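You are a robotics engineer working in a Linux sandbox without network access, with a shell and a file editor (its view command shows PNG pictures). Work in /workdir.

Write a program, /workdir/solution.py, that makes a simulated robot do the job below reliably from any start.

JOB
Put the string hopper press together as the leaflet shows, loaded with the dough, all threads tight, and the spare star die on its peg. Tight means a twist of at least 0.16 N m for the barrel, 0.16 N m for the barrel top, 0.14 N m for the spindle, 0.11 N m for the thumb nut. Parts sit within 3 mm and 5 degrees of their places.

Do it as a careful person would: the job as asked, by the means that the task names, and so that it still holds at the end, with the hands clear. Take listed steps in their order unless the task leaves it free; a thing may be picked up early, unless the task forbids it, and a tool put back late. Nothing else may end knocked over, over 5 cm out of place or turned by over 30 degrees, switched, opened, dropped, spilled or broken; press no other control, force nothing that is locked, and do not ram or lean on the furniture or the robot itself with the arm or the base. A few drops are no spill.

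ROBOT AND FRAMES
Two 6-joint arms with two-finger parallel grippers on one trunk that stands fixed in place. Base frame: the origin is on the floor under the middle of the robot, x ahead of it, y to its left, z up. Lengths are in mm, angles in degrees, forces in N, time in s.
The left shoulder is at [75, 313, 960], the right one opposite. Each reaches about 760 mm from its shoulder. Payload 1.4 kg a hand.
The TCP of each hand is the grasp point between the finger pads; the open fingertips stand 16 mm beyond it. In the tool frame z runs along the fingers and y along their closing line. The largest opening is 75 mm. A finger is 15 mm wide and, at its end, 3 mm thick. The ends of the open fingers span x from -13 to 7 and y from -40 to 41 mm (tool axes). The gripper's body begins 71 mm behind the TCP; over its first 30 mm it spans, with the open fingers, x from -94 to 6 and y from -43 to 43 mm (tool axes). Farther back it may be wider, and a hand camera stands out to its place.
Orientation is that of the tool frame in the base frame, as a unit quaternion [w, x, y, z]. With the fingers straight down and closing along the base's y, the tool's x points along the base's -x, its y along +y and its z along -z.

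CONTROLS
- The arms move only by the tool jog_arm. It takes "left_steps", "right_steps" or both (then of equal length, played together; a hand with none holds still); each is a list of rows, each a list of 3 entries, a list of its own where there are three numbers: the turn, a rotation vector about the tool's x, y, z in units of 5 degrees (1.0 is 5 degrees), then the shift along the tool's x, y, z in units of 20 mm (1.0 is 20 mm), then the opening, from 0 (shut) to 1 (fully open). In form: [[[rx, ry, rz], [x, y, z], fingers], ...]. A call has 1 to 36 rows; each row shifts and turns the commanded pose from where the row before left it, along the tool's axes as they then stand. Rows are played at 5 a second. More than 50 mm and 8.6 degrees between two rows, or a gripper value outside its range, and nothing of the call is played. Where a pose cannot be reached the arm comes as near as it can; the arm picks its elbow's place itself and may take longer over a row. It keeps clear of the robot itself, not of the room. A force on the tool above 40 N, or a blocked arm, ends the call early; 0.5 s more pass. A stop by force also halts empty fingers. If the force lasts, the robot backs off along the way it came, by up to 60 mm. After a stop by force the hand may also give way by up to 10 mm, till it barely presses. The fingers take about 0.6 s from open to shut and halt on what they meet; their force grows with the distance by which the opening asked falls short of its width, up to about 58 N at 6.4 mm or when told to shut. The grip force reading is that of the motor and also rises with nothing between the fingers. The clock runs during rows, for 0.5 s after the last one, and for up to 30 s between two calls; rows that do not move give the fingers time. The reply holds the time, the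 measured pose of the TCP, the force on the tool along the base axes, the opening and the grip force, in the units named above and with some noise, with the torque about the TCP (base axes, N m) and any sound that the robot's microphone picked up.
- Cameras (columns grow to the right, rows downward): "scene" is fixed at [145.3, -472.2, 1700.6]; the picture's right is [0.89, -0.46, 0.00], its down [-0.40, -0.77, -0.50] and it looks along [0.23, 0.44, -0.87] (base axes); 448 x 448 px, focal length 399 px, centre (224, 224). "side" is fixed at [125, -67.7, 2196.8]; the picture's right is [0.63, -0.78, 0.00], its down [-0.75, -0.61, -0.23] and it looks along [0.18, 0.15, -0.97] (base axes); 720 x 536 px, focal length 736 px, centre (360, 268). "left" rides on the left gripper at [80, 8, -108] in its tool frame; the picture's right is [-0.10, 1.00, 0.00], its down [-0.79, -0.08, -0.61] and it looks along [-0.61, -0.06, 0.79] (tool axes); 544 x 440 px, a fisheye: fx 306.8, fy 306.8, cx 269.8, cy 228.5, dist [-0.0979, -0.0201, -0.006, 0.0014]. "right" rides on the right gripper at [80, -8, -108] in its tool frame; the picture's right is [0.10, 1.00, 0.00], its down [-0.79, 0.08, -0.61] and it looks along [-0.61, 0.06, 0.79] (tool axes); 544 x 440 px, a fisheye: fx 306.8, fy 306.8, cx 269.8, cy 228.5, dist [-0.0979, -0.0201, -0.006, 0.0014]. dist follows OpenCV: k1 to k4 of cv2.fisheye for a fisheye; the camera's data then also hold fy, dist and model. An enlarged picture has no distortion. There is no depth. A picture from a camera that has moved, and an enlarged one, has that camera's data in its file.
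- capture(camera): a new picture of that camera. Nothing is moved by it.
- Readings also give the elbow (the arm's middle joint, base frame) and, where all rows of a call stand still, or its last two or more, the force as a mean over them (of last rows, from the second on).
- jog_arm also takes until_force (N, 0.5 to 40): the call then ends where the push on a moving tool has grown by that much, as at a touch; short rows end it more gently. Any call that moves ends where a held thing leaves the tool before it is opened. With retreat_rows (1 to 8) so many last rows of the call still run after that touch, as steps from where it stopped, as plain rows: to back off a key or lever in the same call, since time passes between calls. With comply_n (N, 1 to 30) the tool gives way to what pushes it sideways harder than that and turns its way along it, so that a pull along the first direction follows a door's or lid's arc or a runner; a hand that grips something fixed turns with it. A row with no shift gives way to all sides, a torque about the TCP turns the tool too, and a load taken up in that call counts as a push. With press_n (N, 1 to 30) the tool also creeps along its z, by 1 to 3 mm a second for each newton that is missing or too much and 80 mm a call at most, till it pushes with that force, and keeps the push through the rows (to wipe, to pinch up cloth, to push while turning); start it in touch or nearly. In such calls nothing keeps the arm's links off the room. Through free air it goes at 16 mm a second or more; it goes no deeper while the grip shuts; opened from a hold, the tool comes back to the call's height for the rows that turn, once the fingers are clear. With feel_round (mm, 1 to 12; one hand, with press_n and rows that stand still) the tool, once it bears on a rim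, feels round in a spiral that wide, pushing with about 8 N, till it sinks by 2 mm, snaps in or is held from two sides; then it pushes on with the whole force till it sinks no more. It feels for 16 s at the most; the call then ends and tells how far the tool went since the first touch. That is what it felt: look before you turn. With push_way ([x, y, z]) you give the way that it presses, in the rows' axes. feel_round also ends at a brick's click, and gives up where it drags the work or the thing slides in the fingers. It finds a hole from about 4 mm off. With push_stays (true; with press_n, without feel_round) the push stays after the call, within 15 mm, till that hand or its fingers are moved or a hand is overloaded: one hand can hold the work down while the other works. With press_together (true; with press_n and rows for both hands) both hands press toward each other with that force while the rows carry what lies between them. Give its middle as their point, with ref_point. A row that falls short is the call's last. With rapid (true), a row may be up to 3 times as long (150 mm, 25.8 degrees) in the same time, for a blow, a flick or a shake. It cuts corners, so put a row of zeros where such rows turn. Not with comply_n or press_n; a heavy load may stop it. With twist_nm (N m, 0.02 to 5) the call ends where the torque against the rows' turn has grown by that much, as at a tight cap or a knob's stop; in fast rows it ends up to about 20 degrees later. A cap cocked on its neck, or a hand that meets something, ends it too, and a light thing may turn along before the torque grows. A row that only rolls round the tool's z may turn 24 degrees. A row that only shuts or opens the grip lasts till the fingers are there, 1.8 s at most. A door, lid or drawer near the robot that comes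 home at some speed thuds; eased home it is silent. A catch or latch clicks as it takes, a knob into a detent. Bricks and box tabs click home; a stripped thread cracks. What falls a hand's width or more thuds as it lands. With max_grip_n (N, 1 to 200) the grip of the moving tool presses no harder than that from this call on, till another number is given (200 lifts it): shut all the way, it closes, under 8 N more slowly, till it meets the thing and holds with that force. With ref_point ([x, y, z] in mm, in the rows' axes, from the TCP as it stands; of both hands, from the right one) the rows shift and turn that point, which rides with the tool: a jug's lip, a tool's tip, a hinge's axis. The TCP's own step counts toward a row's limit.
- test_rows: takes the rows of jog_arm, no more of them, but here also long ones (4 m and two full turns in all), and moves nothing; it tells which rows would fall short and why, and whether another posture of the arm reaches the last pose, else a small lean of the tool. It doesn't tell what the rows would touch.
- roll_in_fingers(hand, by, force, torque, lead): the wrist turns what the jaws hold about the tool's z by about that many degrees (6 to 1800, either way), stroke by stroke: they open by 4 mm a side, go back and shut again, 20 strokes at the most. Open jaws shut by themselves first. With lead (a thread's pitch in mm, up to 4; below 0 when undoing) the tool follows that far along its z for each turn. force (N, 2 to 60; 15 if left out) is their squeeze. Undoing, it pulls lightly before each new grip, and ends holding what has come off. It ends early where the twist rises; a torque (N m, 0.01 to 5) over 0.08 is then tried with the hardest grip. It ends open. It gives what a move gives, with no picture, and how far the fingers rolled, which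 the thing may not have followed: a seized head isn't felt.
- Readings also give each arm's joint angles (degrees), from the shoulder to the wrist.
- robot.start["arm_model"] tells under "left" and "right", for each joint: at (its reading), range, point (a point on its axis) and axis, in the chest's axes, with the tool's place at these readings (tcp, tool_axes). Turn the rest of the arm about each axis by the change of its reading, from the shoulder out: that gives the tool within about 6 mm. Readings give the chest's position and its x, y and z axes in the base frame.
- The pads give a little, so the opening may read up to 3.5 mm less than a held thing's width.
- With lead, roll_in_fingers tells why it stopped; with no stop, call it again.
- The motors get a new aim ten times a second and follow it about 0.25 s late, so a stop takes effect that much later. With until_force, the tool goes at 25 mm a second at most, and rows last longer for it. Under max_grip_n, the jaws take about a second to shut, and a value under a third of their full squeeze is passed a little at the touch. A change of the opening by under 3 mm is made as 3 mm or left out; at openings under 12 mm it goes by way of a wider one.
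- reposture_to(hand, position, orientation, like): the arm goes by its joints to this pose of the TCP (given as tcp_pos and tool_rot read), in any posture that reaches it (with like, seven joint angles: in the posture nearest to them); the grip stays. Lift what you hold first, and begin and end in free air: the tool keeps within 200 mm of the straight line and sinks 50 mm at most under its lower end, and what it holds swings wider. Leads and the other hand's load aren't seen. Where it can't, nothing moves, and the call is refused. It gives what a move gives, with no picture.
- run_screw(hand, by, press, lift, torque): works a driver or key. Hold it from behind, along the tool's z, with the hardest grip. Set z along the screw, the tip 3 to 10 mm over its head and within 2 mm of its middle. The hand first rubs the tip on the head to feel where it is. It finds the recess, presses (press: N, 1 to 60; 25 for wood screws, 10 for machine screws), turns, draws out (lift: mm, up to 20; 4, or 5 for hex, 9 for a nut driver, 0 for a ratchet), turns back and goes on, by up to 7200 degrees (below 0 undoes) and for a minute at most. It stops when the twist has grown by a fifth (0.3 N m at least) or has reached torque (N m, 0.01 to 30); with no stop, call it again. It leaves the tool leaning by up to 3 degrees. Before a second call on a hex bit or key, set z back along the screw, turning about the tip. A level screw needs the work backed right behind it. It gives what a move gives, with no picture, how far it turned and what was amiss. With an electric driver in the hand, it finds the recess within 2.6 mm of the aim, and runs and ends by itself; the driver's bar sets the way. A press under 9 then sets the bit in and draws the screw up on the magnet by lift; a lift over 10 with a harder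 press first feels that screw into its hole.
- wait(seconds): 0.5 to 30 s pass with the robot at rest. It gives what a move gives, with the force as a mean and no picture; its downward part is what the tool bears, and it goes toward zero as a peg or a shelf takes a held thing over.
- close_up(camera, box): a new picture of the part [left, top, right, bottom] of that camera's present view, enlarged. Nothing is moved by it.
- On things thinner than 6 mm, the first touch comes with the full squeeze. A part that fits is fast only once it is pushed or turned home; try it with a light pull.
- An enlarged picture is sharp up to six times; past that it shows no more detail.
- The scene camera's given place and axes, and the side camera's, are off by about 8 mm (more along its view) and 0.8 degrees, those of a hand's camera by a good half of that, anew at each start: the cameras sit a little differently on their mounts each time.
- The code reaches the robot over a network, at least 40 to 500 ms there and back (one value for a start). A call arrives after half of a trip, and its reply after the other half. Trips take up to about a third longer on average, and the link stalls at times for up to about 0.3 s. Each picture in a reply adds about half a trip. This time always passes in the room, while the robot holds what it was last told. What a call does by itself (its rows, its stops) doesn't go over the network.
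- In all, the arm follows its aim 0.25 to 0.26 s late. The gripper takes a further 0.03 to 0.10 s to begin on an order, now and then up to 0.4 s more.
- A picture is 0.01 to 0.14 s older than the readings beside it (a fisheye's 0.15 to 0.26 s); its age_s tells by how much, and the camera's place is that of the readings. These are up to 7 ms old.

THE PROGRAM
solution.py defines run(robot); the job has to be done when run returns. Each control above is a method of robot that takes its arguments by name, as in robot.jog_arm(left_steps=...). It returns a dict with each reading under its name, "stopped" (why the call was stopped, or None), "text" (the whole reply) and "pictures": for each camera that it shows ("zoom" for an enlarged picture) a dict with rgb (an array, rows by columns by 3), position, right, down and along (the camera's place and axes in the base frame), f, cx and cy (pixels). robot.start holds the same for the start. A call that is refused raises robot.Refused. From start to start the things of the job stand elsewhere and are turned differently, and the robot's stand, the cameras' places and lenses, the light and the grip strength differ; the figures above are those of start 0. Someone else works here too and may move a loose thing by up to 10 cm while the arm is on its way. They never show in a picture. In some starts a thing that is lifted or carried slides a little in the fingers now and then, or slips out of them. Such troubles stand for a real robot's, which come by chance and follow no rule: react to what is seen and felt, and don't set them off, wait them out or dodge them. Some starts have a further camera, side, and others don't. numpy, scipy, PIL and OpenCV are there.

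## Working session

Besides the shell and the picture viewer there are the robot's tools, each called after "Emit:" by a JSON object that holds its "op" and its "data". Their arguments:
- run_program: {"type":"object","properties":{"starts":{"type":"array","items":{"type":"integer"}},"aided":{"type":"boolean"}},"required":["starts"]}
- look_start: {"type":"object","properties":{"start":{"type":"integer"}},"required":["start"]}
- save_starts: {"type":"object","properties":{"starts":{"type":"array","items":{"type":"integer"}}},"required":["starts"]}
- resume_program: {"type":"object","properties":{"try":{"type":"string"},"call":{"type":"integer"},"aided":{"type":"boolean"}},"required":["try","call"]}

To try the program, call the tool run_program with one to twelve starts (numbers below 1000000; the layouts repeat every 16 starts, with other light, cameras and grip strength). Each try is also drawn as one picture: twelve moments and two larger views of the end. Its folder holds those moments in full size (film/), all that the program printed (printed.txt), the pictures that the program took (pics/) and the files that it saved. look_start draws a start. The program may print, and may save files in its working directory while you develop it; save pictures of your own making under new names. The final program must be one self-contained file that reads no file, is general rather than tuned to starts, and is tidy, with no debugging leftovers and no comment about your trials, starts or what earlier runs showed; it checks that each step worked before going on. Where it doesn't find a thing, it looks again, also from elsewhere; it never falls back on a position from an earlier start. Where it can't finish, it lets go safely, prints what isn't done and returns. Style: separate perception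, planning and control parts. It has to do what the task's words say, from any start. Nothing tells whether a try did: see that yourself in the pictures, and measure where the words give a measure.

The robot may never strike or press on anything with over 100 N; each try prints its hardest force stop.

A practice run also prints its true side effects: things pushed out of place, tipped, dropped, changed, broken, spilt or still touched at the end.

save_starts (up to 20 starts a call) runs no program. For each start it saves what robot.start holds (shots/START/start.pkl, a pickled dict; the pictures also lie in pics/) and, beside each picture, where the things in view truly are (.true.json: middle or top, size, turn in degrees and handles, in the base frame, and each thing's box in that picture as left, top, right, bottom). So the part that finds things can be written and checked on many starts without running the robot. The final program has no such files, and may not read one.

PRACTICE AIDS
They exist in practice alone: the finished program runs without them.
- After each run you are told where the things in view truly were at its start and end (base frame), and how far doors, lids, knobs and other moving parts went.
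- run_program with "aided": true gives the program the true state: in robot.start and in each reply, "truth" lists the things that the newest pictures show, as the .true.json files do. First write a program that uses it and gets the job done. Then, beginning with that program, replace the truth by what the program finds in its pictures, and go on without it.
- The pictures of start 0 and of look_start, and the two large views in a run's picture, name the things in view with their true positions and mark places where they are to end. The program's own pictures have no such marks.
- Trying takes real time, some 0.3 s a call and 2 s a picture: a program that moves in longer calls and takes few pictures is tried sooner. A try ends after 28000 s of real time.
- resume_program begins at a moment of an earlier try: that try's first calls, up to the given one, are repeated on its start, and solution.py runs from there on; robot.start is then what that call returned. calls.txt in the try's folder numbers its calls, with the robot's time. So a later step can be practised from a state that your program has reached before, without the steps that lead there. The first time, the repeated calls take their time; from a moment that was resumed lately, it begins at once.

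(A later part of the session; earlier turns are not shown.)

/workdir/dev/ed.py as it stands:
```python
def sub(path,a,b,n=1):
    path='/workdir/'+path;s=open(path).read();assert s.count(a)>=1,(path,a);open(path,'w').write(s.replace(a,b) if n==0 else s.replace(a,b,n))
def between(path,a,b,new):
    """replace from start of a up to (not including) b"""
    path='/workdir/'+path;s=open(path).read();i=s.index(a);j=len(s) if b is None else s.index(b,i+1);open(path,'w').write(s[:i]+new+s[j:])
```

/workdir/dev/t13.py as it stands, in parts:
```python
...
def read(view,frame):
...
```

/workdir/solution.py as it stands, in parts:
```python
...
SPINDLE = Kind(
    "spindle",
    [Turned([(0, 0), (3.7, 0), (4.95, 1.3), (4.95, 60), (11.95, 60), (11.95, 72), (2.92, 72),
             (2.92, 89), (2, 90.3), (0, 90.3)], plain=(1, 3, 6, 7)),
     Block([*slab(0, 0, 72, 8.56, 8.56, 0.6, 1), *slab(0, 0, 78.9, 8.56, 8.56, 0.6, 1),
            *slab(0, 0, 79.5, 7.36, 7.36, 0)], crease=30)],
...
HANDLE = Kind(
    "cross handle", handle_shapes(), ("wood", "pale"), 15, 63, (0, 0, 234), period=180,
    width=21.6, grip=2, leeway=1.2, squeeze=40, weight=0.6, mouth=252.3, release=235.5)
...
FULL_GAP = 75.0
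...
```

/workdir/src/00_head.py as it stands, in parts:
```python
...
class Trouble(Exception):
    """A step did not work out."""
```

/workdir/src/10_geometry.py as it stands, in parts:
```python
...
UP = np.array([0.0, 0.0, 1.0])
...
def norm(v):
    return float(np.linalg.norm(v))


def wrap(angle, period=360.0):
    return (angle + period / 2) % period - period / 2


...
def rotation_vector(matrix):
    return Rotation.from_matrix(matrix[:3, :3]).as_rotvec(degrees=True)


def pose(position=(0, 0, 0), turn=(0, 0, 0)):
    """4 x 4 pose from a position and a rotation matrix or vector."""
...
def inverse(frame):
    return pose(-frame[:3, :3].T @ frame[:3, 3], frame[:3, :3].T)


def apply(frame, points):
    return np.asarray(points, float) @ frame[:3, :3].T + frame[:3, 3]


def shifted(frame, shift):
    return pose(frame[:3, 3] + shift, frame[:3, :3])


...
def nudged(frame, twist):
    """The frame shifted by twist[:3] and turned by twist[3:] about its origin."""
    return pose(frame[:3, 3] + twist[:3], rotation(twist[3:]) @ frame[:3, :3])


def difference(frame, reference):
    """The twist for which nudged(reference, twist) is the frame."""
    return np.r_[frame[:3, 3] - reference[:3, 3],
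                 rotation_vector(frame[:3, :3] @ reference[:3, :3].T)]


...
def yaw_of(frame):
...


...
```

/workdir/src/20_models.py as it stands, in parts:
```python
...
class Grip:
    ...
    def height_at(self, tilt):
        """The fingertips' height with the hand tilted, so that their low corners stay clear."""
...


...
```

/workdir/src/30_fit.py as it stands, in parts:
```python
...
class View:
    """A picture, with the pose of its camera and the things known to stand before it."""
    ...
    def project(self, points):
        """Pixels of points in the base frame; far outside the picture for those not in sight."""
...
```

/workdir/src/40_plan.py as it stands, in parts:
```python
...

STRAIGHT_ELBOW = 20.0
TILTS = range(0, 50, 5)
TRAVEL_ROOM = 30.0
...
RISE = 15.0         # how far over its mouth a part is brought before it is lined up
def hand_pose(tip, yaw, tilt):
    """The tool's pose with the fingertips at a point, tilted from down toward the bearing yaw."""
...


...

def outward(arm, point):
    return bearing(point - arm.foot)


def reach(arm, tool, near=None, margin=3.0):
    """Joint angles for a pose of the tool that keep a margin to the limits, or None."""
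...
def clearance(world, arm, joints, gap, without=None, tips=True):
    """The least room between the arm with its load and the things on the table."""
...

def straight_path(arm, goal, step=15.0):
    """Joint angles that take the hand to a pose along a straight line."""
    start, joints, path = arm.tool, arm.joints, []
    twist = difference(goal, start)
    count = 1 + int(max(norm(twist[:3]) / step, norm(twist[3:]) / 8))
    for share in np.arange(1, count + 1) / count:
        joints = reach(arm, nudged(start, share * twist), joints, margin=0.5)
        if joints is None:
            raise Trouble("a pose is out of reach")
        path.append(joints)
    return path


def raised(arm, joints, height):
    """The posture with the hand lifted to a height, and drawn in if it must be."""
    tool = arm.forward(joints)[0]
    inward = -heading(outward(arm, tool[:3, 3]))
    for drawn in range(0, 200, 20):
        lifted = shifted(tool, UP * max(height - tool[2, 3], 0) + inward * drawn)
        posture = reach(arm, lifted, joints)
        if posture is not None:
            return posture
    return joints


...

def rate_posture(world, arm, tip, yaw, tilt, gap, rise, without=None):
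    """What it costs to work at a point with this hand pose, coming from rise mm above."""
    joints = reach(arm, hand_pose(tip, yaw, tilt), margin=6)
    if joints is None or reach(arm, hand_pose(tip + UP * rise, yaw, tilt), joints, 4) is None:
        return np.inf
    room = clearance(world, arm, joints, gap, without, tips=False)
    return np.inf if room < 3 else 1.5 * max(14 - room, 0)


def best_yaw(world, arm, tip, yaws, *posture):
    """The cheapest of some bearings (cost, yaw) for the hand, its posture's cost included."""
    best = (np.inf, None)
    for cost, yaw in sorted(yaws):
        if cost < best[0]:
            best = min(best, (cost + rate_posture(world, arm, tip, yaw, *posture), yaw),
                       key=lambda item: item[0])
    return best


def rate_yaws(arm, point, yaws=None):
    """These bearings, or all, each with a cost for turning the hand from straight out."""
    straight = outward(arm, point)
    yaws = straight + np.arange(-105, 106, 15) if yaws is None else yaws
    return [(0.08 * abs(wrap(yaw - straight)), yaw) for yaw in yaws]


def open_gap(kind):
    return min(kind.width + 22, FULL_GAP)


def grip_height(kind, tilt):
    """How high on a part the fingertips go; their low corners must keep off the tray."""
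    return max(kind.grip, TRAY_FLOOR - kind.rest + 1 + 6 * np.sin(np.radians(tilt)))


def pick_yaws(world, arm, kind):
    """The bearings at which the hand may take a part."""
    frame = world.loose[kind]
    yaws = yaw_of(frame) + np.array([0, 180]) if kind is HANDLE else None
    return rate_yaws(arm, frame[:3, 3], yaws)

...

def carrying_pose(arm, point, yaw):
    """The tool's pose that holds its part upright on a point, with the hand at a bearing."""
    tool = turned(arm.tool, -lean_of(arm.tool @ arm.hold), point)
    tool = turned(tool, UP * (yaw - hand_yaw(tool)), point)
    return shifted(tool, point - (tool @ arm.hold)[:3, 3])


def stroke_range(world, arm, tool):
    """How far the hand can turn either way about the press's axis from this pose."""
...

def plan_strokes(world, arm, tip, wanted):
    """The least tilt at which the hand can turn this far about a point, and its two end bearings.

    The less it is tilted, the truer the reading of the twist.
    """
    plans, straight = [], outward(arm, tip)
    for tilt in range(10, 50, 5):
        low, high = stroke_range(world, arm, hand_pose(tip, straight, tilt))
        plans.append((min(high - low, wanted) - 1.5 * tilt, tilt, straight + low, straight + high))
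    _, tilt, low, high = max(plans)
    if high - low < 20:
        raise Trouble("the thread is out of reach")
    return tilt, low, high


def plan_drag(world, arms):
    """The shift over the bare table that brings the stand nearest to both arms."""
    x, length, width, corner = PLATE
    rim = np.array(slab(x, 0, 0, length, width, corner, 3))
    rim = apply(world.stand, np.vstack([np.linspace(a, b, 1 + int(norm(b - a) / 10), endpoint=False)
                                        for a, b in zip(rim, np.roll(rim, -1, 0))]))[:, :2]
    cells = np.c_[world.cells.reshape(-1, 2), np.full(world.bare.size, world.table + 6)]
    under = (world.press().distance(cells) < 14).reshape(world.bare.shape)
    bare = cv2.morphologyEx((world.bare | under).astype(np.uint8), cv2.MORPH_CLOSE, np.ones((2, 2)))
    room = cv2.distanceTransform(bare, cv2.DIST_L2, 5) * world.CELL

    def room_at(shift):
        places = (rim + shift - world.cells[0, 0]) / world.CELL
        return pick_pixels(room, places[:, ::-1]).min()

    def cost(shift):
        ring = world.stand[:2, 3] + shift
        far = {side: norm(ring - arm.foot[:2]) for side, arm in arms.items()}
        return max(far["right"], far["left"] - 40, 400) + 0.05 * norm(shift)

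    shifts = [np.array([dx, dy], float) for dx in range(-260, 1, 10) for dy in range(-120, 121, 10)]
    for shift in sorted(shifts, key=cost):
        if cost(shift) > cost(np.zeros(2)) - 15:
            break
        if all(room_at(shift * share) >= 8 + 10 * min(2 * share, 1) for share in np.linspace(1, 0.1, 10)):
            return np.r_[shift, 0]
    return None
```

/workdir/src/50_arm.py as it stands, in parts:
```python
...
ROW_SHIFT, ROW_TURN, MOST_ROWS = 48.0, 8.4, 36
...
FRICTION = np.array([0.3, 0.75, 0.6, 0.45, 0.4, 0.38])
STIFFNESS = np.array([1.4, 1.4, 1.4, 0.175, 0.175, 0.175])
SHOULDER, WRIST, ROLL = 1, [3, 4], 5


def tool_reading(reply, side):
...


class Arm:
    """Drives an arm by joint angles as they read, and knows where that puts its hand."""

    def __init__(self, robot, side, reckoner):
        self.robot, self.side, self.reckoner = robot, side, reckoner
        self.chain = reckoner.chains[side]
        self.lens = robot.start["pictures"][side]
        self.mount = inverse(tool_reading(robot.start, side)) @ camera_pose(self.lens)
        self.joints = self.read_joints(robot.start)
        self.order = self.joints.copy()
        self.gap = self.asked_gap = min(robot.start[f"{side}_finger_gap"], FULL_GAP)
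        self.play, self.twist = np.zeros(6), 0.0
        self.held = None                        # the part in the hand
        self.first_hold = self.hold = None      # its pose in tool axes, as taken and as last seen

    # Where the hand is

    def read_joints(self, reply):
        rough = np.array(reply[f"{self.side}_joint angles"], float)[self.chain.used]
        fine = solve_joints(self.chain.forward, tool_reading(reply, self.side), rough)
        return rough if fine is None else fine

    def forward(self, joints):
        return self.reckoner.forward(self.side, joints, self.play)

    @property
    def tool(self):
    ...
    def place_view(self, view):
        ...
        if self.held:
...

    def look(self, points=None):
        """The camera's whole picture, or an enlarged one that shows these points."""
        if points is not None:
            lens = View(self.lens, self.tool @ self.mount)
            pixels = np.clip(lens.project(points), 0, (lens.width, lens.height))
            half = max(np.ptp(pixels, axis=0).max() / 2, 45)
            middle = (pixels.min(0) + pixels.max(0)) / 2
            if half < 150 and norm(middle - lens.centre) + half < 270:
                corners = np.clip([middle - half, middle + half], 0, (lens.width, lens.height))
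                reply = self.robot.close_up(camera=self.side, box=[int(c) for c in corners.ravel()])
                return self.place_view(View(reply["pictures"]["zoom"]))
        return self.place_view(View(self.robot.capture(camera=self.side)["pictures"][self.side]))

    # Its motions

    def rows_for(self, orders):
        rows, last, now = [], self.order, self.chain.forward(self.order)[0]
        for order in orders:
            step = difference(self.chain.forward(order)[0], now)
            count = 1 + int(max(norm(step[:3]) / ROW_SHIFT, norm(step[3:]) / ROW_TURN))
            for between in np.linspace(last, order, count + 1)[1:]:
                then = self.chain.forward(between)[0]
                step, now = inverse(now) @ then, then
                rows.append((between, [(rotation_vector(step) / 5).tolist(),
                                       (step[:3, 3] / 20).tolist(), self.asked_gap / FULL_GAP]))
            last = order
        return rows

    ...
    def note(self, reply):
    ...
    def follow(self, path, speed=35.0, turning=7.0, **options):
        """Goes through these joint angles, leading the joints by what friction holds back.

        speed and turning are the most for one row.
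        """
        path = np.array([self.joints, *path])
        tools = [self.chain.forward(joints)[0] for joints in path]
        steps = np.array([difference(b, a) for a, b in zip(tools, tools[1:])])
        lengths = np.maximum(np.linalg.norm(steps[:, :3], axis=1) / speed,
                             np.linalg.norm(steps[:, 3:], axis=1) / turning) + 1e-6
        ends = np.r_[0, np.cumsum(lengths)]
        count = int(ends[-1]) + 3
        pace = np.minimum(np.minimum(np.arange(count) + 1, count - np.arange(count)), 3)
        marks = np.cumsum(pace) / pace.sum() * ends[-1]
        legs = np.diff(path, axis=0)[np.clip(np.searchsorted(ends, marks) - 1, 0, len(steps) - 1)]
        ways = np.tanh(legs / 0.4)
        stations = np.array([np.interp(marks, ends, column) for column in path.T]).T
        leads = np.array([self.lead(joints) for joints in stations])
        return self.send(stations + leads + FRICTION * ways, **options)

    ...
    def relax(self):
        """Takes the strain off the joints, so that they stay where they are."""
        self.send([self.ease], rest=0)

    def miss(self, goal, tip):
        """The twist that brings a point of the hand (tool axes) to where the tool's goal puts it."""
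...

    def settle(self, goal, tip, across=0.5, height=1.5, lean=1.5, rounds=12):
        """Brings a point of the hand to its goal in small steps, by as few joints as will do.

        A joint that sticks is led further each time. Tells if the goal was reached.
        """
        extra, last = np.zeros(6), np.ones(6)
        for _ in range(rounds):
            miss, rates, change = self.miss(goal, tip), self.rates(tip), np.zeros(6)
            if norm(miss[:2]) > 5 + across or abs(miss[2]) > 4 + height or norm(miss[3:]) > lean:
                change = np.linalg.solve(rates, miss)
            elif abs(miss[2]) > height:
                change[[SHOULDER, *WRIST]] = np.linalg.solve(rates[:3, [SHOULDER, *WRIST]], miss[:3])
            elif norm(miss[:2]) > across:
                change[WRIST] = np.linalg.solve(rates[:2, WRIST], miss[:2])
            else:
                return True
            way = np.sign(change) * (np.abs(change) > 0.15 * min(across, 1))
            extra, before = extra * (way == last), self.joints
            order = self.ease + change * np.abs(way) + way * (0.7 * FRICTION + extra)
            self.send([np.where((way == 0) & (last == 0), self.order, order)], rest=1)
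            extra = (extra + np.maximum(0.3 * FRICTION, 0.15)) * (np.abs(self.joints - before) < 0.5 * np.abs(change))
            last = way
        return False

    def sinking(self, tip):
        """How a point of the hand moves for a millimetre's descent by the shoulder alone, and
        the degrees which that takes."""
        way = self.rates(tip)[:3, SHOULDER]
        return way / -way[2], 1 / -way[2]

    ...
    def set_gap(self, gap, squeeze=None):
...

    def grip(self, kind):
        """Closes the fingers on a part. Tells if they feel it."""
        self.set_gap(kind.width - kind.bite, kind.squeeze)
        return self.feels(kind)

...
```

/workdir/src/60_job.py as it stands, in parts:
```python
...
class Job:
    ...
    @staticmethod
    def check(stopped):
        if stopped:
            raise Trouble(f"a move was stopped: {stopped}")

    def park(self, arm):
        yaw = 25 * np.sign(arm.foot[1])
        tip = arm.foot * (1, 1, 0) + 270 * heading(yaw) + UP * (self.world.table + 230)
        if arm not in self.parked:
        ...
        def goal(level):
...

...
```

```bash
cd /workdir; cat src/34_reckon.py src/36_world.py; cat dev/hooks.py; cat dev/full.py dev/build.sh dev/res.sh
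```

```text
# ======================================================================
# Perception: where the hands and the stand truly are
# ======================================================================

SIDES = ("left", "right")
USUAL_TABLE = 720.0
# An arm's errors, six of each: of its joints' zeros, of its foot, of its tool, the joints'
# play, their sag under load, and a slack that holds only near the present posture.
ZEROS, FOOT, TOOL, PLAY, SAG, SLACK = (slice(i, i + 6) for i in range(0, 36, 6))
SLACK_SPREAD = np.array([0.8, 0.8, 0.8, 0.2, 0.2, 0.2])
ERROR_SPREAD = np.r_[[3.0] * 6, 8, 8, 8, 1, 1, 1, 0.7, 0.7, 0.7, 0.4, 0.4, 0.4,
                     [0.08] * 6, [0.1] * 6, SLACK_SPREAD]
USUAL_PLAY = np.array([-0.15, 0, 0, 0, -0.08, -0.08])
STAND_SLOT = slice(72, 78)


class Reckoner:
    """A Kalman filter that learns each arm's errors and the stand's pose from looks at it."""

    def __init__(self, chains):
        self.chains = chains
        self.slots = {side: slice(36 * i, 36 * i + 36) for i, side in enumerate(SIDES)}
        self.errors = np.zeros(72)
        for slot in self.slots.values():
            self.errors[slot][PLAY] = USUAL_PLAY
        self.stand = upright(0, 0, USUAL_TABLE)
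        self.covariance = np.diag(np.r_[ERROR_SPREAD, ERROR_SPREAD, 50, 50, 25, 0.03, 0.03, 20] ** 2)

    @property
    def table(self):
        return self.stand[2, 3]

    def forward(self, side, joints, play):
        """Like Chain.forward, for the true tool; also how its pose hangs on the errors."""
        chain, errors = self.chains[side], self.errors[self.slots[side]]
        lever = chain.forward(joints)[1][2]
        tool, rates, places = chain.forward(
            joints + errors[ZEROS] + errors[PLAY] * play + errors[SAG] * lever)
        tool = shifted(turned(tool, errors[FOOT][3:], places[0]), errors[FOOT][:3])
        axes = np.kron(np.eye(2), tool[:3, :3])
        tool = nudged(tool, axes @ errors[TOOL] + errors[SLACK])
        return tool, rates, places, np.hstack([rates, carry_twist(places[0], tool[:3, 3]), axes,
                                               rates * play, rates * lever, np.eye(6)])

    def note_motion(self, side, degrees):
        """An arm has moved by so many degrees, which wears off what was known of its slack."""
        kept = np.exp(-degrees / 15)
        slack = np.arange(78)[self.slots[side]][SLACK]
        self.errors[slack] *= kept
        self.covariance[slack] *= kept
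        self.covariance[:, slack] *= kept
        self.covariance[slack, slack] += (1 - kept ** 2) * SLACK_SPREAD ** 2

    def doubt_stand(self, shift, turn):
        """The stand may have slid by about this much."""
        self.covariance[STAND_SLOT, STAND_SLOT] += np.diag([shift, shift, 0, 0, 0, turn]) ** 2

    def put_stand(self, frame):
        self.stand = upright(*frame[:2, 3], self.table, yaw_of(frame))
        self.doubt_stand(30, 10)

    def sight_model(self, side, joints, play):
        """How the stand's apparent pose hangs on all errors, and that pose's covariance."""
        tool, _, _, rates = self.forward(side, joints, play)
        matrix = np.zeros((6, 78))
        matrix[:, self.slots[side]] = -carry_twist(tool[:3, 3], self.stand[:3, 3]) @ rates
        matrix[:, STAND_SLOT] = np.eye(6)
        return matrix, matrix @ self.covariance @ matrix.T

    def allow_for(self, side, joints, play, frame):
        """If the arm's errors cannot explain where the stand is seen, it must have moved."""
        miss = difference(frame, self.stand)
        if miss @ np.linalg.solve(self.sight_model(side, joints, play)[1], miss) > 25:
            self.doubt_stand(2 + norm(miss[:2]), 0.5 + abs(miss[5]))

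    def take_in(self, side, joints, play, seen):
        """Learns from a fit of the stand that was made with sight_model's covariance."""
        self.allow_for(side, joints, play, seen.pose)
        miss = difference(seen.pose, self.stand)
        matrix, spread = self.sight_model(side, joints, play)
        gain = self.covariance @ matrix.T @ np.linalg.inv(spread)
        change = gain @ miss
        self.errors += change[:72]
        self.stand = nudged(self.stand, change[STAND_SLOT])
        self.covariance -= gain @ (spread - seen.covariance) @ gain.T
        self.covariance = (self.covariance + self.covariance.T) / 2


class World:
    """What is known of the table: the press so far, the loose parts, and the bare top."""

    CELL = 5.0

    def __init__(self, reckoner):
        self.reckoner = reckoner
        self.fitted = {}        # the parts in the press, with their poses in the stand's frame
        self.loose = {}         # the other parts, with their poses,
        self.trust = {}         # how sure these are,
        self.sightings = []     # all places where one seemed to be,
        self.refuted = []       # and those where it turned out not to be
        axes = [np.arange(low, high, self.CELL) for low, high in WORK_AREA]
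        self.cells = np.stack(np.meshgrid(*axes, indexing="ij"), -1)
        self.bare = np.zeros(self.cells.shape[:2], bool)

    @property
    def stand(self):
        return self.reckoner.stand

    @property
    def table(self):
        return self.reckoner.table

    def press(self, without=None, doubted=None):
        """The press as it stands. A doubted part hides what is behind it, but shows no edges."""
        return Group([*STAND.shapes, *(Group(kind.shapes, frame, blank=kind is doubted)
                                       for kind, frame in self.fitted.items()
                                       if kind is not without)], self.stand)

    def others(self, without=None):
        return [waiting(kind, frame) for kind, frame in self.loose.items() if kind is not without]

    def obstacles(self, without=None):
        return [*([] if without is STAND else [self.press(without)]), *self.others(without)]

    def map_bare_table(self, view):
        points = np.c_[self.cells.reshape(-1, 2), np.full(self.bare.size, self.table)]
        green = pick_pixels(view.colour("green"), view.project(points))[:, 0] > 0.6
        steep = unit(view.eye - points)[:, 2] > 0.5
        self.bare |= (green & steep & view.shows(points)).reshape(self.bare.shape)

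    def fix_hand(self, arm, view, doubted=None, slide=4.0, guess=None):
        """Finds the hand's pose against the press from a picture of it. Tells if that worked.

        If the press does not look as expected, it may have slid or turned on the table.
        """
        state, guess = (arm.side, arm.joints, arm.play), self.stand if guess is None else guess

        def fit(start, slide, doubt=False):
            press = self.press(doubted=doubted)
            spread = self.reckoner.sight_model(*state)[1]
            if doubt:
                press.pose, spread = start, spread + np.diag([64, 64, 0, 0, 0, 25])
            return fit_edges(view, press, spread, self.others(), slide, 20 if doubt else 14, start)

        seen = best = fit(self.stand, slide)
        for turn, slide in ((0, 4), (0, 20), (-12, 10), (12, 10), (-24, 10), (24, 10)):
            if best.support < 0.82:
                other = fit(nudged(guess, np.r_[0, 0, 0, UP * turn]), slide, doubt=True)
                best = max(best, other, key=lambda fit: fit.support)
        if best.support > max(seen.support + 0.08, 0.7):
            self.reckoner.allow_for(*state, best.pose)
            seen = fit(best.pose, 0)
        if seen.support > 0.7:
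            self.reckoner.take_in(*state, seen)
            arm.place_view(view)
        return seen.support > 0.7

    def fix_part(self, view, kind, slide=10.0):
        """Finds a loose part's exact pose from a close picture. Tells if it is there."""
        expected = waiting(kind, self.loose[kind])
        spread = (slide, slide, 0.6 * slide, 0.4, 0.4, 5 if kind.period > 90 else 0.01)
        seen = fit_in_depth(view, expected, spread, self.obstacles(kind), slide, 0.85)
        coloured = match_colour(view, kind, Group([], seen.pose), 2)[0] > 0.2
        there = seen.support > (0.55 if coloured else 0.8)
        if there:
            self.loose[kind] = upright(*seen.pose[:3, 3], yaw_of(seen.pose))
        return there

    def fix_height(self, view, kind):
        """Checks how far down its thread a part has come. Tells if it stands on the axis."""
        body = Group(kind.shapes, self.stand @ self.fitted[kind])
        seen = fit_edges(view, body, (0.3, 0.3, 3, 0.3, 0.3, 0.01), [self.press(kind)], reach=14)
        level = seen.pose[2, 3] - self.table
        if seen.support > 0.55 and abs(level - self.fitted[kind][2, 3]) > 0.8:
            self.fitted[kind][2, 3] = level - 0.3
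        return seen.support > 0.55

    def find_in_seat(self, view, kind):
        """Where a part lies in or near its seat, or None; and whether it is truly seated."""
        seat = self.stand @ pose(kind.seat, self.fitted[kind][:3, :3])
        if kind is DOUGH:
            return None, self.holds_dough(view)
        spread = (1.5, 1.5, 3, 2, 2, 5 if kind is HANDLE else 0.01)
        seen = fit_edges(view, Group(kind.shapes, seat), spread, [self.press(kind)], reach=20)
        if seen.support < 0.55:
            return None, False
        miss, sight = difference(seen.pose, seat), unit(seat[:3, 3] - view.eye)
        return seen.pose, (norm(np.cross(sight, miss[:3])) < 1.8 and abs(sight @ miss[:3]) < 4
                           and norm(miss[3:5]) < kind.rocking)

    def holds_dough(self, view):
        """Whether the dough's top shows deep in the barrel, with bare wall above it."""
        top, shares = DOUGH.seat[2] + DOUGH.height, []
        for radius, level in ((12, top), (22, top + 9)):
            points = apply(self.stand, [radius * heading(a) + UP * level for a in range(0, 360, 10)])
            points = points[view.shows(points) & ~self.press(DOUGH).hides(points, view.eye)]
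            if len(points) < 4:
                return False
            shares.append(pick_pixels(view.colour("pale"), view.project(points)).mean())
        return shares[0] > 0.5 > shares[1]

    def fix_square(self, view):
        """Finds how the spindle's square is turned, by the bearing of its level edges."""
        frame = fit_edges(view, Group(SPINDLE.shapes[:1], self.stand @ self.fitted[SPINDLE]),
                          (2, 2, 2, 0.3, 0.3, 0.01), slide=3, reach=10).pose
        square, stud = (view.silhouette(Group([disc(*size)], frame))
                        for size in ((6, 71.5, 79), (3.8, 79.5, 95)))
        pixels = np.argwhere(square > stud)[:, ::-1].astype(float)
        slopes = np.stack([(view.sample(pixels + step, 1.4) - view.sample(pixels - step, 1.4)).sum(1)
                           for step in np.eye(2)], 1)
        here, along = (view.on_level(pixels + step, frame[2, 3] + 76)
                       for step in (0, unit(slopes[:, ::-1] * (1, -1))))
        bearings = bearing((along - here).T)
        # Upright edges look like level ones that run along the line of sight.
        across = np.abs(wrap(bearings - bearing(frame[:3, 3] - view.eye), 180)) > 30
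        weights = np.linalg.norm(slopes, axis=1) * across
        yaw = max(np.arange(0, 90, 0.5),
                  key=lambda yaw: weights @ np.exp(-(wrap(bearings - yaw, 90) / 3.5) ** 2))
        self.fitted[SPINDLE] = upright(*SPINDLE.seat, yaw - yaw_of(self.stand))

    def find_stand(self, *views):
        """Searches pictures for the stand. Returns the pose that it seems to have, or None."""
        for view in views:
            score, frame = search_stand(view, self.table)
            if score > 0.45:
                return frame
        return None

    def find_parts(self, view):
        """Searches a picture for all loose parts, and weighs that against what was seen before."""
        for old in self.sightings:
            if norm(old.middle - view.eye) < 480 and view.shows(around(old.middle, 30)).all():
                old.score *= 0.7
        for kind in (kind for kind in PARTS if kind not in self.fitted):
            for score, frame in search(view, kind, self.table):
                new = Sighting(kind, frame, score * (1 - 0.6 * ramp(norm(frame[:3, 3] - view.eye), 430, 750)))
                new.score *= 0.6 ** sum(map(new.repeats, self.refuted))
                same = [new, *filter(new.repeats, self.sightings)]
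                self.sightings = [other for other in self.sightings if other not in same]
                self.sightings.append(max(same, key=lambda other: other.score))
        self.sightings = [other for other in self.sightings if other.score > 0.2
                          and self.press().distance([other.middle])[0] > 0.6 * min(other.kind.radius, 25)]
        chosen = best_reading(self.sightings)
        self.loose = {sighting.kind: sighting.pose for sighting in chosen}
        self.trust = {sighting.kind: sighting.score for sighting in chosen}

    def knows(self, kind):
        return kind in self.loose and self.trust[kind] > SURE

    def refute(self, kind):
        """A part is not where it was thought to be."""
        self.refuted.append(Sighting(kind, self.loose.pop(kind)))
        self.sightings = [other for other in self.sightings if not other.repeats(self.refuted[-1])]

    def remove(self, kind):
        """A part has been taken from the table. Returns where it was."""
        taken = Sighting(kind, self.loose.pop(kind))
        self.sightings = [other for other in self.sightings if not other.excludes(taken)]
        return taken.pose


def fit_camera_mount(arm, view):
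    """Corrects the camera's place on the hand by where it shows the fingers. Tells if it could."""
    hand, view.screens = view.screens[0], []
    about_camera = carry_twist(view.eye, hand.position)
    spread = about_camera @ np.diag([3, 3, 3, 0.3, 0.3, 0.3]) ** 2 @ about_camera.T
    seen = fit_in_depth(view, hand, spread, (), 12, 0.92)
    if seen.support > 0.8:
        arm.mount = inverse(seen.pose) @ view.pose
    arm.place_view(view)
    return seen.support > 0.8


def fit_hold(arm, view, obstacles=()):
    """Finds how the part sits in the fingers. Tells if it could."""
    shapes = view.screens.pop().shapes
    expected = Group(shapes, arm.tool @ arm.first_hold)
    axes = np.kron(np.eye(2), arm.tool[:3, :3])
    about_grip = carry_twist(apply(arm.tool, FINGERTIP), expected.position) @ axes
    covariance = about_grip @ np.diag(np.square((1.5, 1, 1.5, 1, 2, 2))) @ about_grip.T
    seen = fit_edges(view, expected, covariance, obstacles, slide=3, reach=14)
    if seen.support < 0.75:
        slid = fit_edges(view, expected, 16 * covariance, obstacles, slide=10, reach=20)
        if slid.support > seen.support + 0.12:
            seen, arm.first_hold = slid, inverse(arm.tool) @ slid.pose
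    if seen.support > 0.45:
        arm.hold = inverse(arm.tool) @ seen.pose
    arm.place_view(view)
    return seen.support > 0.45


def around(point, radius):
    """Points that span a ball, for a picture to take in."""
    return point + radius * np.vstack([np.eye(3), -np.eye(3)])


# ---------------- dev hooks (never part of the final program)
import pickle,time,os,traceback,json
RAW=open('raw.log','w',buffering=1)
np.set_printoptions(precision=2,suppress=True,linewidth=170)
LOG=open('dev.log','w',buffering=1);CALLS=[0];PIC=[0];T0=time.time();LAST={};SAVE_RAW=False
def log(*a): print('[%d]'%CALLS[0],*a,file=LOG)
def say(*a): log(*a);print(*a)
class Counting:
    def __init__(s,robot): s._r=robot;s.start=robot.start;s.Refused=robot.Refused
    def __getattr__(s,n):
        f=getattr(s._r,n)
        def g(**k):
            r=f(**k);CALLS[0]+=1;LAST[n]=r
            for t in r.get('truth',[]) if isinstance(r.get('truth'),list) else []: LAST['T'+t['name']]=t
            extra=[l for l in r['text'].split('\n') if not l.startswith(('clock','left_','right_','chest','left joints','right joints','truth'))]
            if n not in('capture','close_up') and (r.get('stopped') or extra): log('TEXT',n,r.get('stopped'),extra)
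            return r
        return g
def overlay(view,bodies):
    im=view.rgb[...,::-1].copy()
    for b in bodies:
        o=Outline(view,b,[x for x in [*view.screens,*bodies] if x is not b])
        if len(o)<1: continue
        _,px,n=o.place();way,w=o.offsets(3)
        for p,a,b in zip(px,way,w):
            cv2.circle(im,tuple(np.round(p*16).astype(int)),12,(255,255,0) if b>0 and abs(a)<1.5 else (255,0,255),-1,cv2.LINE_AA,4)
    return im[::-1,::-1].copy()
_fit=fit_edges
def fit_edges(view,expected,spread,obstacles=(),slide=0.0,reach=8.0,start=None):
    r=_fit(view,expected,spread,obstacles,slide,reach,start)
    import sys
    who=sys._getframe(1).f_code.co_name
    if who=='fit': who='fix_hand'
    if who!='search':
        if not hasattr(view,'n'): view.n=CALLS[0];view.drawn=[]
        view.drawn=[d for d in view.drawn if d[0]!=who]+[(who,Group(expected.shapes,r.pose))]
        sc=view.screens;view.screens=sc[:1];im=overlay(view,[d[1] for d in view.drawn]);view.screens=sc
        cv2.imwrite('v%04d.jpg'%view.n,im,[1,92])
        log('fit',who,'sup %.2f'%r.support,'d',difference(r.pose,expected.pose),'sd',np.diag(r.covariance)**.5)
    return r
_note=Arm.note
def note(s,reply):
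    j0=s.joints;_note(s,reply);import sys
    f=sys._getframe(2);who=f.f_code.co_name+'<'+f.f_back.f_code.co_name
    log(s.side[0],who,'t%.0f'%reply['clock'],'tip',apply(s.tool,FINGERTIP).round(1),'lag',s.order-s.ease,'mv',s.joints-j0,'gap',s.gap,reply[s.side+'_grip_force'],'f',np.array(reply.get(s.side+'_mean force',reply[s.side+'_contact_force'])).round(1),'m',reply[s.side+'_moment'])
    RAW.write(json.dumps([CALLS[0],s.side,who,reply[s.side+'_joint angles'],reply[s.side+'_tcp_pos'],reply[s.side+'_tool_rot'],s.order.round(3).tolist(),s.joints.round(3).tolist()])+'\n')
Arm.note=note
KINDS={k.name:k for k in (STAND,*PARTS)}
ARMKEYS=('first_hold','mount','joints','order','gap','asked_gap','play','hold','lens')
def dump(job,name):
    w=job.world;r=w.reckoner
    d=dict(calls=CALLS[0],sightings=[(x.kind.name,x.pose,x.score) for x in w.sightings],trust={k.name:v for k,v in w.trust.items()},middle=job.middle,parked=[a.side for a in job.parked],rk=(r.errors,r.covariance,r.stand),fitted={k.name:v for k,v in w.fitted.items()},loose={k.name:v for k,v in w.loose.items()},bare=w.bare,
      arms={h:({k:getattr(a,k) for k in ARMKEYS},a.held and a.held.name) for h,a in job.arms.items()},start={k:v for k,v in job.robot.start.items() if k!='truth'})
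    pickle.dump(d,open(name+'.pkl','wb'));log('CHECKPOINT',name,CALLS[0],'real %.0fs'%(time.time()-T0))
def restore(robot,path):
    d=pickle.load(open(path,'rb'));robot=Counting(robot);robot.start=d['start'];job=Job(robot);w=job.world;r=w.reckoner;CALLS[0]=d['calls']
    r.errors,r.covariance,r.stand=d['rk'];w.fitted={KINDS[k]:v for k,v in d['fitted'].items()};w.loose={KINDS[k]:v for k,v in d['loose'].items()};w.bare=d['bare']
    w.trust={k:d.get('trust',{}).get(k.name,.6) for k in PARTS}
    w.sightings=[Sighting(KINDS[k],p,c) for k,p,c in d.get('sightings',())]
    job.middle=d.get('middle',0);job.parked={job.arms[s] for s in d.get('parked',())}
    for h,(a,held) in d['arms'].items():
        for k,v in a.items():
            if k in ARMKEYS: setattr(job.arms[h],k,v)
        job.arms[h].held=held and KINDS[held]
    return job
TRUE={'stand':'press stand','dough':'dough roll'}
def true(kind):
    t=LAST.get('T'+TRUE.get(kind.name,kind.name));return t and (t['centre'],t['foot_top_z'],t['yaw'],t['tilt'])
def guarded(f):
    def run(robot):
        try: f(robot)
        except Exception: say(*[f"{f.name}:{f.lineno}" for f in traceback.extract_tb(__import__("sys").exc_info()[2])],traceback.format_exc().splitlines()[-1][:200])
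    return run
def rel(kind):
    t=true(kind);s=true(STAND)
    if not t or not s: return 'no truth'
    ring=np.array(s[0][:2])+25*heading(s[2])[:2];seat=ring+kind.seat[0]*heading(s[2])[:2]
    return 'off %s z %d yaw %d tilt %d stand %s %d'%((np.array(t[0][:2])-seat).round(),t[1][0]-720,wrap(t[2]-s[2]),t[3],ring.round(),s[2])
_look=Arm.look;_place=Arm.place_view;JOB=[];RECS=open('looks.pkl','wb')
def record(s,v):
    if not JOB: return
    w=JOB[0].world
    pickle.dump(dict(n=CALLS[0],side=s.side,f=v.f,centre=v.centre,position=list(v.read),pose=v.pose,tool=s.tool,gap=s.gap,held=s.held and s.held.name,hold=s.hold,stand=w.stand,
      fitted={k.name:x for k,x in w.fitted.items()},loose={k.name:x for k,x in w.loose.items()},truth={k[1:]:t for k,t in LAST.items() if k[0]=='T'}),RECS);RECS.flush()
_vinit=View.__init__
def vinit(s,picture,frame=None): _vinit(s,picture,frame);s.read=picture['position']
View.__init__=vinit
def place(s,v): _place(s,v);record(s,v);return v
Arm.place_view=place
_jinit=Job.__init__
def jinit(s,robot): _jinit(s,robot);JOB[:]=[s]
Job.__init__=jinit
def watch(name):
    f=getattr(Job,name)
    def g(s,*a,**k):
        kind=next((x for x in a if isinstance(x,Kind)),None) or next((x.held for x in a if isinstance(x,Arm)),None)
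        try: r=f(s,*a,**k)
        except Trouble as t:
            log('TROUBLE',name,kind and kind.name,t,kind and true(kind));raise
        log('WATCH',name,kind and kind.name,'est z %.1f'%s.world.fitted[kind][2,3] if kind in s.world.fitted else '',kind and rel(kind),r if isinstance(r,(bool,float)) else '')
        if name in('fit','prepare','draw_stand_near','take','place'): dump(s,'cp%04d_%s_%s'%(CALLS[0],name,kind.name.split()[-1] if kind else ''))
        return r
    setattr(Job,name,g)
for _n in ('prepare','draw_stand_near','locate','take','bring','put_in','start_thread','place','confirm','see_thread','tighten','screw_home','fit','step_back'): watch(_n)
_fp=World.find_parts
def fp(s,v):
    _fp(s,v);log('CLAIMS',*['%s %.2f(%d)'%(k.name,s.trust[k],norm(f[:2,3]-true(k)[0][:2]) if true(k) else -1) for k,f in s.loose.items()])
World.find_parts=fp
_run=run
@guarded
def run(robot):
    _run(Counting(robot));say('calls',CALLS[0],'real %.0fs'%(time.time()-T0))
#!/bin/bash
cd /workdir; cat src/*.py dev/hooks.py "$1" > solution.py; python3 -m py_compile solution.py
#!/bin/bash
# usage: dev/res.sh runs/X/cpNNNN_....pkl [last part word]  -> solution.py goes on from that checkpoint
cat > /workdir/dev/res_driver.py <<P
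@guarded
def run(robot):
    job=restore(robot,'/workdir/$1');last='$2'
    todo=[k for k in PARTS if k not in job.world.fitted]
    if '_place_' in '$1': todo=[list(job.world.fitted)[-1]]+todo
    try:
        if '_prepare_' in '$1': job.draw_stand_near()
        for k in todo:
            job.fit(k)
            if last and k.name.endswith(last): break
    except (Trouble,robot.Refused) as t: say('Stopped',t)
    job.withdraw();say('calls',CALLS[0])
P
/workdir/dev/build.sh dev/res_driver.py
```

```bash
cd /workdir; cat > /tmp/e1.py <<'EOF'
import sys
sys.path.insert(0,'/workdir/dev')
from ed import *
P='src/40_plan.py'
sub(P,'STRAIGHT_ELBOW = 20.0\n','STRAIGHT_ELBOW, BENT_ELBOW = 20.0, 50.0\n')
sub(P,'''def outward(arm, point):''','''def backed(tool, distance):
    """The tool's pose drawn back along its fingers."""
    return shifted(tool, -distance * tool[:3, 2])


def outward(arm, point):''')
between(P,'def straight_path(','def raised(','''def straight_path(arm, goal, step=15.0, whole=True):
    """Joint angles that take the hand along a straight line to a pose, or as far as it can go."""
    start, joints, path = arm.tool, arm.joints, []
    twist = difference(goal, start)
    count = 1 + int(max(norm(twist[:3]) / step, norm(twist[3:]) / 8))
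    for share in np.arange(1, count + 1) / count:
        joints = reach(arm, nudged(start, share * twist), joints, margin=0.5)
        if joints is None and (whole or not path):
            raise Trouble("a pose is out of reach")
        if joints is None:
            break
        path.append(joints)
    return path


''')
between(P,'def rate_posture(','def carrying_pose(','''def rate_posture(world, arm, tip, yaw, tilt, gap, rise, without=None):
    """What it costs to work at a point with this hand pose, coming from rise mm above."""
    joints = reach(arm, hand_pose(tip, yaw, tilt), margin=6)
    above = joints if joints is None else reach(arm, hand_pose(tip + UP * rise, yaw, tilt), joints, 4)
    if above is None:
        return np.inf
    room = clearance(world, arm, joints, gap, without, tips=False)
    stretch = max(BENT_ELBOW - min(joints[2], above[2]), 0)
    return np.inf if room < 3 else 1.5 * max(14 - room, 0) + 0.5 * stretch


def best_yaw(world, arm, tip, yaws, *posture):
    """The cheapest of some bearings (cost, yaw) for the hand, its posture's cost included.

    Bearings that have been tried at this place cost more.
    """
    tried = np.array([yaw for place, yaw in world.tried if norm((place - tip)[:2]) < 20])
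    best = (np.inf, None)
    for cost, yaw in sorted(yaws):
        cost += 8 * np.exp(-(wrap(tried - yaw) / 20) ** 2).sum()
        if cost < best[0]:
            best = min(best, (cost + rate_posture(world, arm, tip, yaw, *posture), yaw),
                       key=lambda item: item[0])
    return best


def rate_yaws(arm, point, yaws=None):
    """These bearings, or all, each with a cost for turning the hand from straight out."""
    straight = outward(arm, point)
    yaws = straight + np.arange(-105, 106, 15) if yaws is None else yaws
    return [(0.08 * abs(wrap(yaw - straight)), yaw) for yaw in yaws]


def hover_height(kind, grip):
    """How far from its grip the hand waits before it comes down on a part."""
    return max(kind.height - grip.height + 15, 28)


def plan_seating(world, arm, kind, tilt):
    """The cost and the bearing of the hand for bringing a part to its seat."""
    tip = apply(world.stand, (*kind.seat[:2], kind.release + kind.grip.height_at(tilt)))
    if kind is HANDLE:
        square = yaw_of(world.stand @ world.fitted[SPINDLE])
        yaws = rate_yaws(arm, tip, square + np.arange(0, 360, 90))
    elif kind.pitch:
        # The hand comes wound back, with as long a first stroke before it as it can have.
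        yaws = [(0.12 * (60 - back), outward(arm, tip) + back) for back in range(60, 10, -10)]
    else:
        yaws = rate_yaws(arm, tip)
    rise = RISE + kind.mouth - kind.release
    return best_yaw(world, arm, tip, yaws, tilt, kind.grip.width + 8, rise)


def plan_grasp(world, arms, kind):
    """The arm, its tilt and its bearing for taking a part so that it can bring it to its seat."""
    frame, grip, best = world.loose[kind], kind.grip, (np.inf,)
    across = yaw_of(frame) + np.array([0, 180]) if kind is HANDLE else None
    for arm in sorted(arms, key=lambda arm: norm(arm.foot - frame[:3, 3])):
        far = 0.05 * norm((arm.foot - frame[:3, 3])[:2])
        for tilt in sorted(TILTS, key=lambda tilt: abs(tilt - kind.tilt)):
            cost = far + 0.4 * abs(tilt - kind.tilt)
            if cost < best[0]:
                cost += plan_seating(world, arm, kind, tilt)[0]
            if cost < best[0]:
                tip = apply(frame, UP * grip.height_at(tilt))
                more, yaw = best_yaw(world, arm, tip, rate_yaws(arm, tip, across), tilt,
                                     grip.opening, hover_height(kind, grip), kind)
                best = min(best, (cost + more, arm, tilt, yaw), key=lambda item: item[0])
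    if best[0] == np.inf:
        raise Trouble(f"the {kind.name} cannot be reached")
    return best[1:]


''')
between(P,'def plan_strokes(','def plan_drag(','''def plan_strokes(world, arm, tip, wanted, hover):
    """The least tilt at which the hand can turn this far about a point, and its two end bearings.

    The less it is tilted, the truer the reading of the twist.
    """
    plans, straight = [(-np.inf, 0, 0, 0)], outward(arm, tip)
    for tilt in range(10, 50, 5):
        tool = hand_pose(tip, straight, tilt)
        if reach(arm, backed(tool, hover), margin=5) is not None:
            low, high = stroke_range(world, arm, tool)
            merit = min(high - low, wanted) - 1.5 * tilt
            plans.append((merit, tilt, straight + low, straight + high))
    _, tilt, low, high = max(plans)
    if high - low < 20:
        raise Trouble("the thread is out of reach")
    return tilt, low, high


''')
W='src/36_world.py'
sub(W,'''        self.refuted = []       # and those where it turned out not to be
''','''        self.refuted = []       # and those where it turned out not to be
        self.tried = []         # the places and bearings at which a hand has tried the present part
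''')
A='src/50_arm.py'
sub(A,'''SHOULDER, WRIST, ROLL = 1, [3, 4], 5
''','''SHOULDER, WRIST = 1, [3, 4]
JOINT_PACE = 6.0        # degrees a row that a joint can keep up with
JOINT_NOISE, TOOL_NOISE = 0.04, np.array([0.07, 0.07, 0.07, 0.06, 0.06, 0.06])
''')
between(A,'    def read_joints(','    def forward(','''    def read_joints(self, reply):
        """The joint angles, made finer by the reading of the tool's pose."""
        joints = np.array(reply[f"{self.side}_joint angles"], float)[self.chain.used]
        tool, rates, _ = self.chain.forward(joints)
        miss = difference(tool_reading(reply, self.side), tool)
        spread = rates @ rates.T + np.diag(TOOL_NOISE / JOINT_NOISE) ** 2
        return joints + rates.T @ np.linalg.solve(spread, miss)

''')
between(A,'    def look(','    # Its motions','''    def frame(self, points):
        """The box in the camera's picture that takes in these points, if enlarging it pays."""
        lens = View(self.lens, self.tool @ self.mount)
        size = (lens.width, lens.height)
        pixels = np.clip(lens.project(points), 0, size)
        half = max(np.ptp(pixels, axis=0).max() / 2, 45)
        middle = (pixels.min(0) + pixels.max(0)) / 2
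        if half < 150 and norm(middle - lens.centre) + half < 270:
            return [int(c) for c in np.clip([middle - half, middle + half], 0, size).ravel()]
        return None

    def look(self, points=None):
        """The camera's whole picture, or an enlarged one of these points, with the arm at rest."""
        for _ in range(3):
            before, corners = self.joints, None if points is None else self.frame(points)
            if corners:
                reply = self.robot.close_up(camera=self.side, box=corners)
            else:
                reply = self.robot.capture(camera=self.side)
            self.note(reply)
            if np.abs(self.joints - before).max() < 0.25:
                break
        return self.place_view(View(reply["pictures"]["zoom" if corners else self.side]))

''')
between(A,'    def rows_for(','    def note(','''    def rows_between(self, last, order):
        """The rows from one joint order to the next, each after the order that it ends at."""
        step = inverse(self.chain.forward(last)[0]) @ self.chain.forward(order)[0]
        turn, shift = rotation_vector(step), step[:3, 3]
        if norm(shift) > ROW_SHIFT or norm(turn) > ROW_TURN:
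            middle = (last + order) / 2
            return self.rows_between(last, middle) + self.rows_between(middle, order)
        return [(order, [(turn / 5).tolist(), (shift / 20).tolist(), self.asked_gap / FULL_GAP])]

    def send(self, orders, rest=2, **options):
        """Plays joint orders, a row each, and then rests. Returns why it was stopped, if so."""
        orders = np.clip([*orders, *[orders[-1]] * rest], self.chain.low + 3, self.chain.high - 3)
        rows = [row for pair in zip([self.order, *orders], orders) for row in self.rows_between(*pair)]
        while rows:
            batch, rows = rows[:MOST_ROWS], rows[MOST_ROWS:]
            steps = {f"{self.side}_steps": [row for _, row in batch]}
            reply = self.robot.jog_arm(**steps, **options)
            self.order = batch[-1][0]
            self.note(reply)
            if reply["stopped"] or "out of reach" in reply["text"]:
                self.renew_order()
                return reply["stopped"] or "out of reach"
        return None

    def renew_order(self):
        """Sets the robot's aim to where the arm is.

        Rows only change the aim, so it is known less well after a stop or after many of them.
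        """
        order = self.ease
        tool = self.chain.forward(order)[0]
        x, y, z, w = Rotation.from_matrix(tool[:3, :3]).as_quat()
        like = np.zeros(7)
        like[self.chain.used] = order
        try:
            reply = self.robot.reposture_to(hand=self.side, position=tool[:3, 3].tolist(),
                                            orientation=[w, x, y, z], like=like.tolist())
        except self.robot.Refused:
            if np.abs(self.order - order).max() > 2:
                self.order = self.joints.copy()
        else:
            self.order = order
            self.note(reply)

''')
sub(A,'''        lengths = np.maximum(np.linalg.norm(steps[:, :3], axis=1) / speed,
                             np.linalg.norm(steps[:, 3:], axis=1) / turning) + 1e-6
''','''        lengths = np.max([np.linalg.norm(steps[:, :3], axis=1) / speed,
                          np.linalg.norm(steps[:, 3:], axis=1) / turning,
                          np.abs(np.diff(path, axis=0)).max(1) / JOINT_PACE], 0) + 1e-6
''')
sub(A,'''        self.send([self.ease], rest=0)

''','''        if self.gap > self.asked_gap + 2:
            self.send([self.ease], rest=0)
        else:
            self.renew_order()

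''')
between(A,'    def settle(','    def sinking(','''    def correction(self, goal, tip, across, height, lean):
        """The change of as few joints as will bring a point of the hand near enough to its goal."""
        miss, rates, change = self.miss(goal, tip), self.rates(tip), np.zeros(6)
        if norm(miss[:2]) > 5 + across or abs(miss[2]) > 4 + height or norm(miss[3:]) > lean:
            change = np.linalg.solve(rates, miss)
        elif abs(miss[2]) > height:
            change[[SHOULDER, *WRIST]] = np.linalg.solve(rates[:3, [SHOULDER, *WRIST]], miss[:3])
        elif norm(miss[:2]) > across:
            change[WRIST] = np.linalg.solve(rates[:2, WRIST], miss[:2])
        return change / max(np.abs(change).max() / JOINT_PACE, 1)

    def settle(self, goal, tip, across=0.5, height=1.5, lean=1.5, rounds=12):
        """Brings a point of the hand to its goal in small steps.

        A joint that sticks is led further each time.
        """
        extra, last = np.zeros(6), np.ones(6)
        for count in range(rounds + 1):
            change = self.correction(goal, tip, across, height, lean)
            if count == rounds or not change.any():
                break
            way = np.sign(change) * (np.abs(change) > 0.15 * min(across, 1))
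            extra, before = extra * (way == last), self.joints
            order = self.ease + change * np.abs(way) + way * (0.7 * FRICTION + extra)
            check(self.send([np.where((way == 0) & (last == 0), self.order, order)], rest=1))
            stuck = np.abs(self.joints - before) < 0.5 * np.abs(change)
            extra, last = (extra + np.maximum(0.3 * FRICTION, 0.15)) * stuck, way
        if count:
            self.relax()

''')
between(A,'    def grip(self','ZZZZ','''    def close(self, grip):
        """Closes the fingers on a part. Tells if they feel it."""
        self.set_gap(grip.width - grip.bite, grip.squeeze)
        return self.feels(grip)

    def feels(self, grip):
        return self.asked_gap + 2 < self.gap < grip.width + 2.5
''') if False else None
s=open(A).read()
i=s.index('    def grip(self')
s=s[:i]+'''    def close(self, grip):
        """Closes the fingers on a part. Tells if they feel it."""
        self.set_gap(grip.width - grip.bite, grip.squeeze)
        return self.feels(grip)

    def feels(self, grip):
        return self.asked_gap + 2 < self.gap < grip.width + 2.5
'''
s=s.replace('''class Arm:
''','''def check(stopped):
    if stopped:
        raise Trouble(f"a move was stopped: {stopped}")


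class Arm:
''')
s=s.replace('''        self.first_hold = self.hold = None      # its pose in tool axes, as taken and as last seen
''','''        self.first_hold = self.hold = None      # its pose in tool axes, as taken and as last seen
        self.source = None                      # the tool's pose when it was taken, and its own
''')
open(A,'w').write(s)
EOF
python3 /tmp/e1.py; cat dev/ed.py; grep -n "settle(" src/*.py; grep -n "ROLL" src/*.py
```

```text
def sub(path,a,b,n=1):
    path='/workdir/'+path;s=open(path).read();assert s.count(a)>=1,(path,a);open(path,'w').write(s.replace(a,b) if n==0 else s.replace(a,b,n))
def between(path,a,b,new):
    """replace from start of a up to (not including) b"""
    path='/workdir/'+path;s=open(path).read();i=s.index(a);j=len(s) if b is None else s.index(b,i+1);open(path,'w').write(s[:i]+new+s[j:])
src/50_arm.py:229:    def settle(self, goal, tip, across=0.5, height=1.5, lean=1.5, rounds=12):
src/60_job.py:164:        arm.settle(goal, FINGERTIP, across=2, height=1.5)
src/60_job.py:216:        arm.settle(grasp(hover_height(kind)), FINGERTIP, across=3, height=8, lean=3)
src/60_job.py:219:            arm.settle(grasp(), FINGERTIP, across=1.3, height=kind.leeway, rounds=8)
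src/60_job.py:259:            arm.settle(goal(mouth + above), arm.hold[:3, 3], across=2.5, height=1.8, rounds=6)
src/60_job.py:260:            arm.settle(goal(self.level(arm)), arm.hold[:3, 3], 0.75 * kind.play, 3, 3, rounds=8)
src/60_job.py:369:        arm.settle(hand_pose(self.grip_point(kind), yaw, tilt), FINGERTIP, across=2.5,
```

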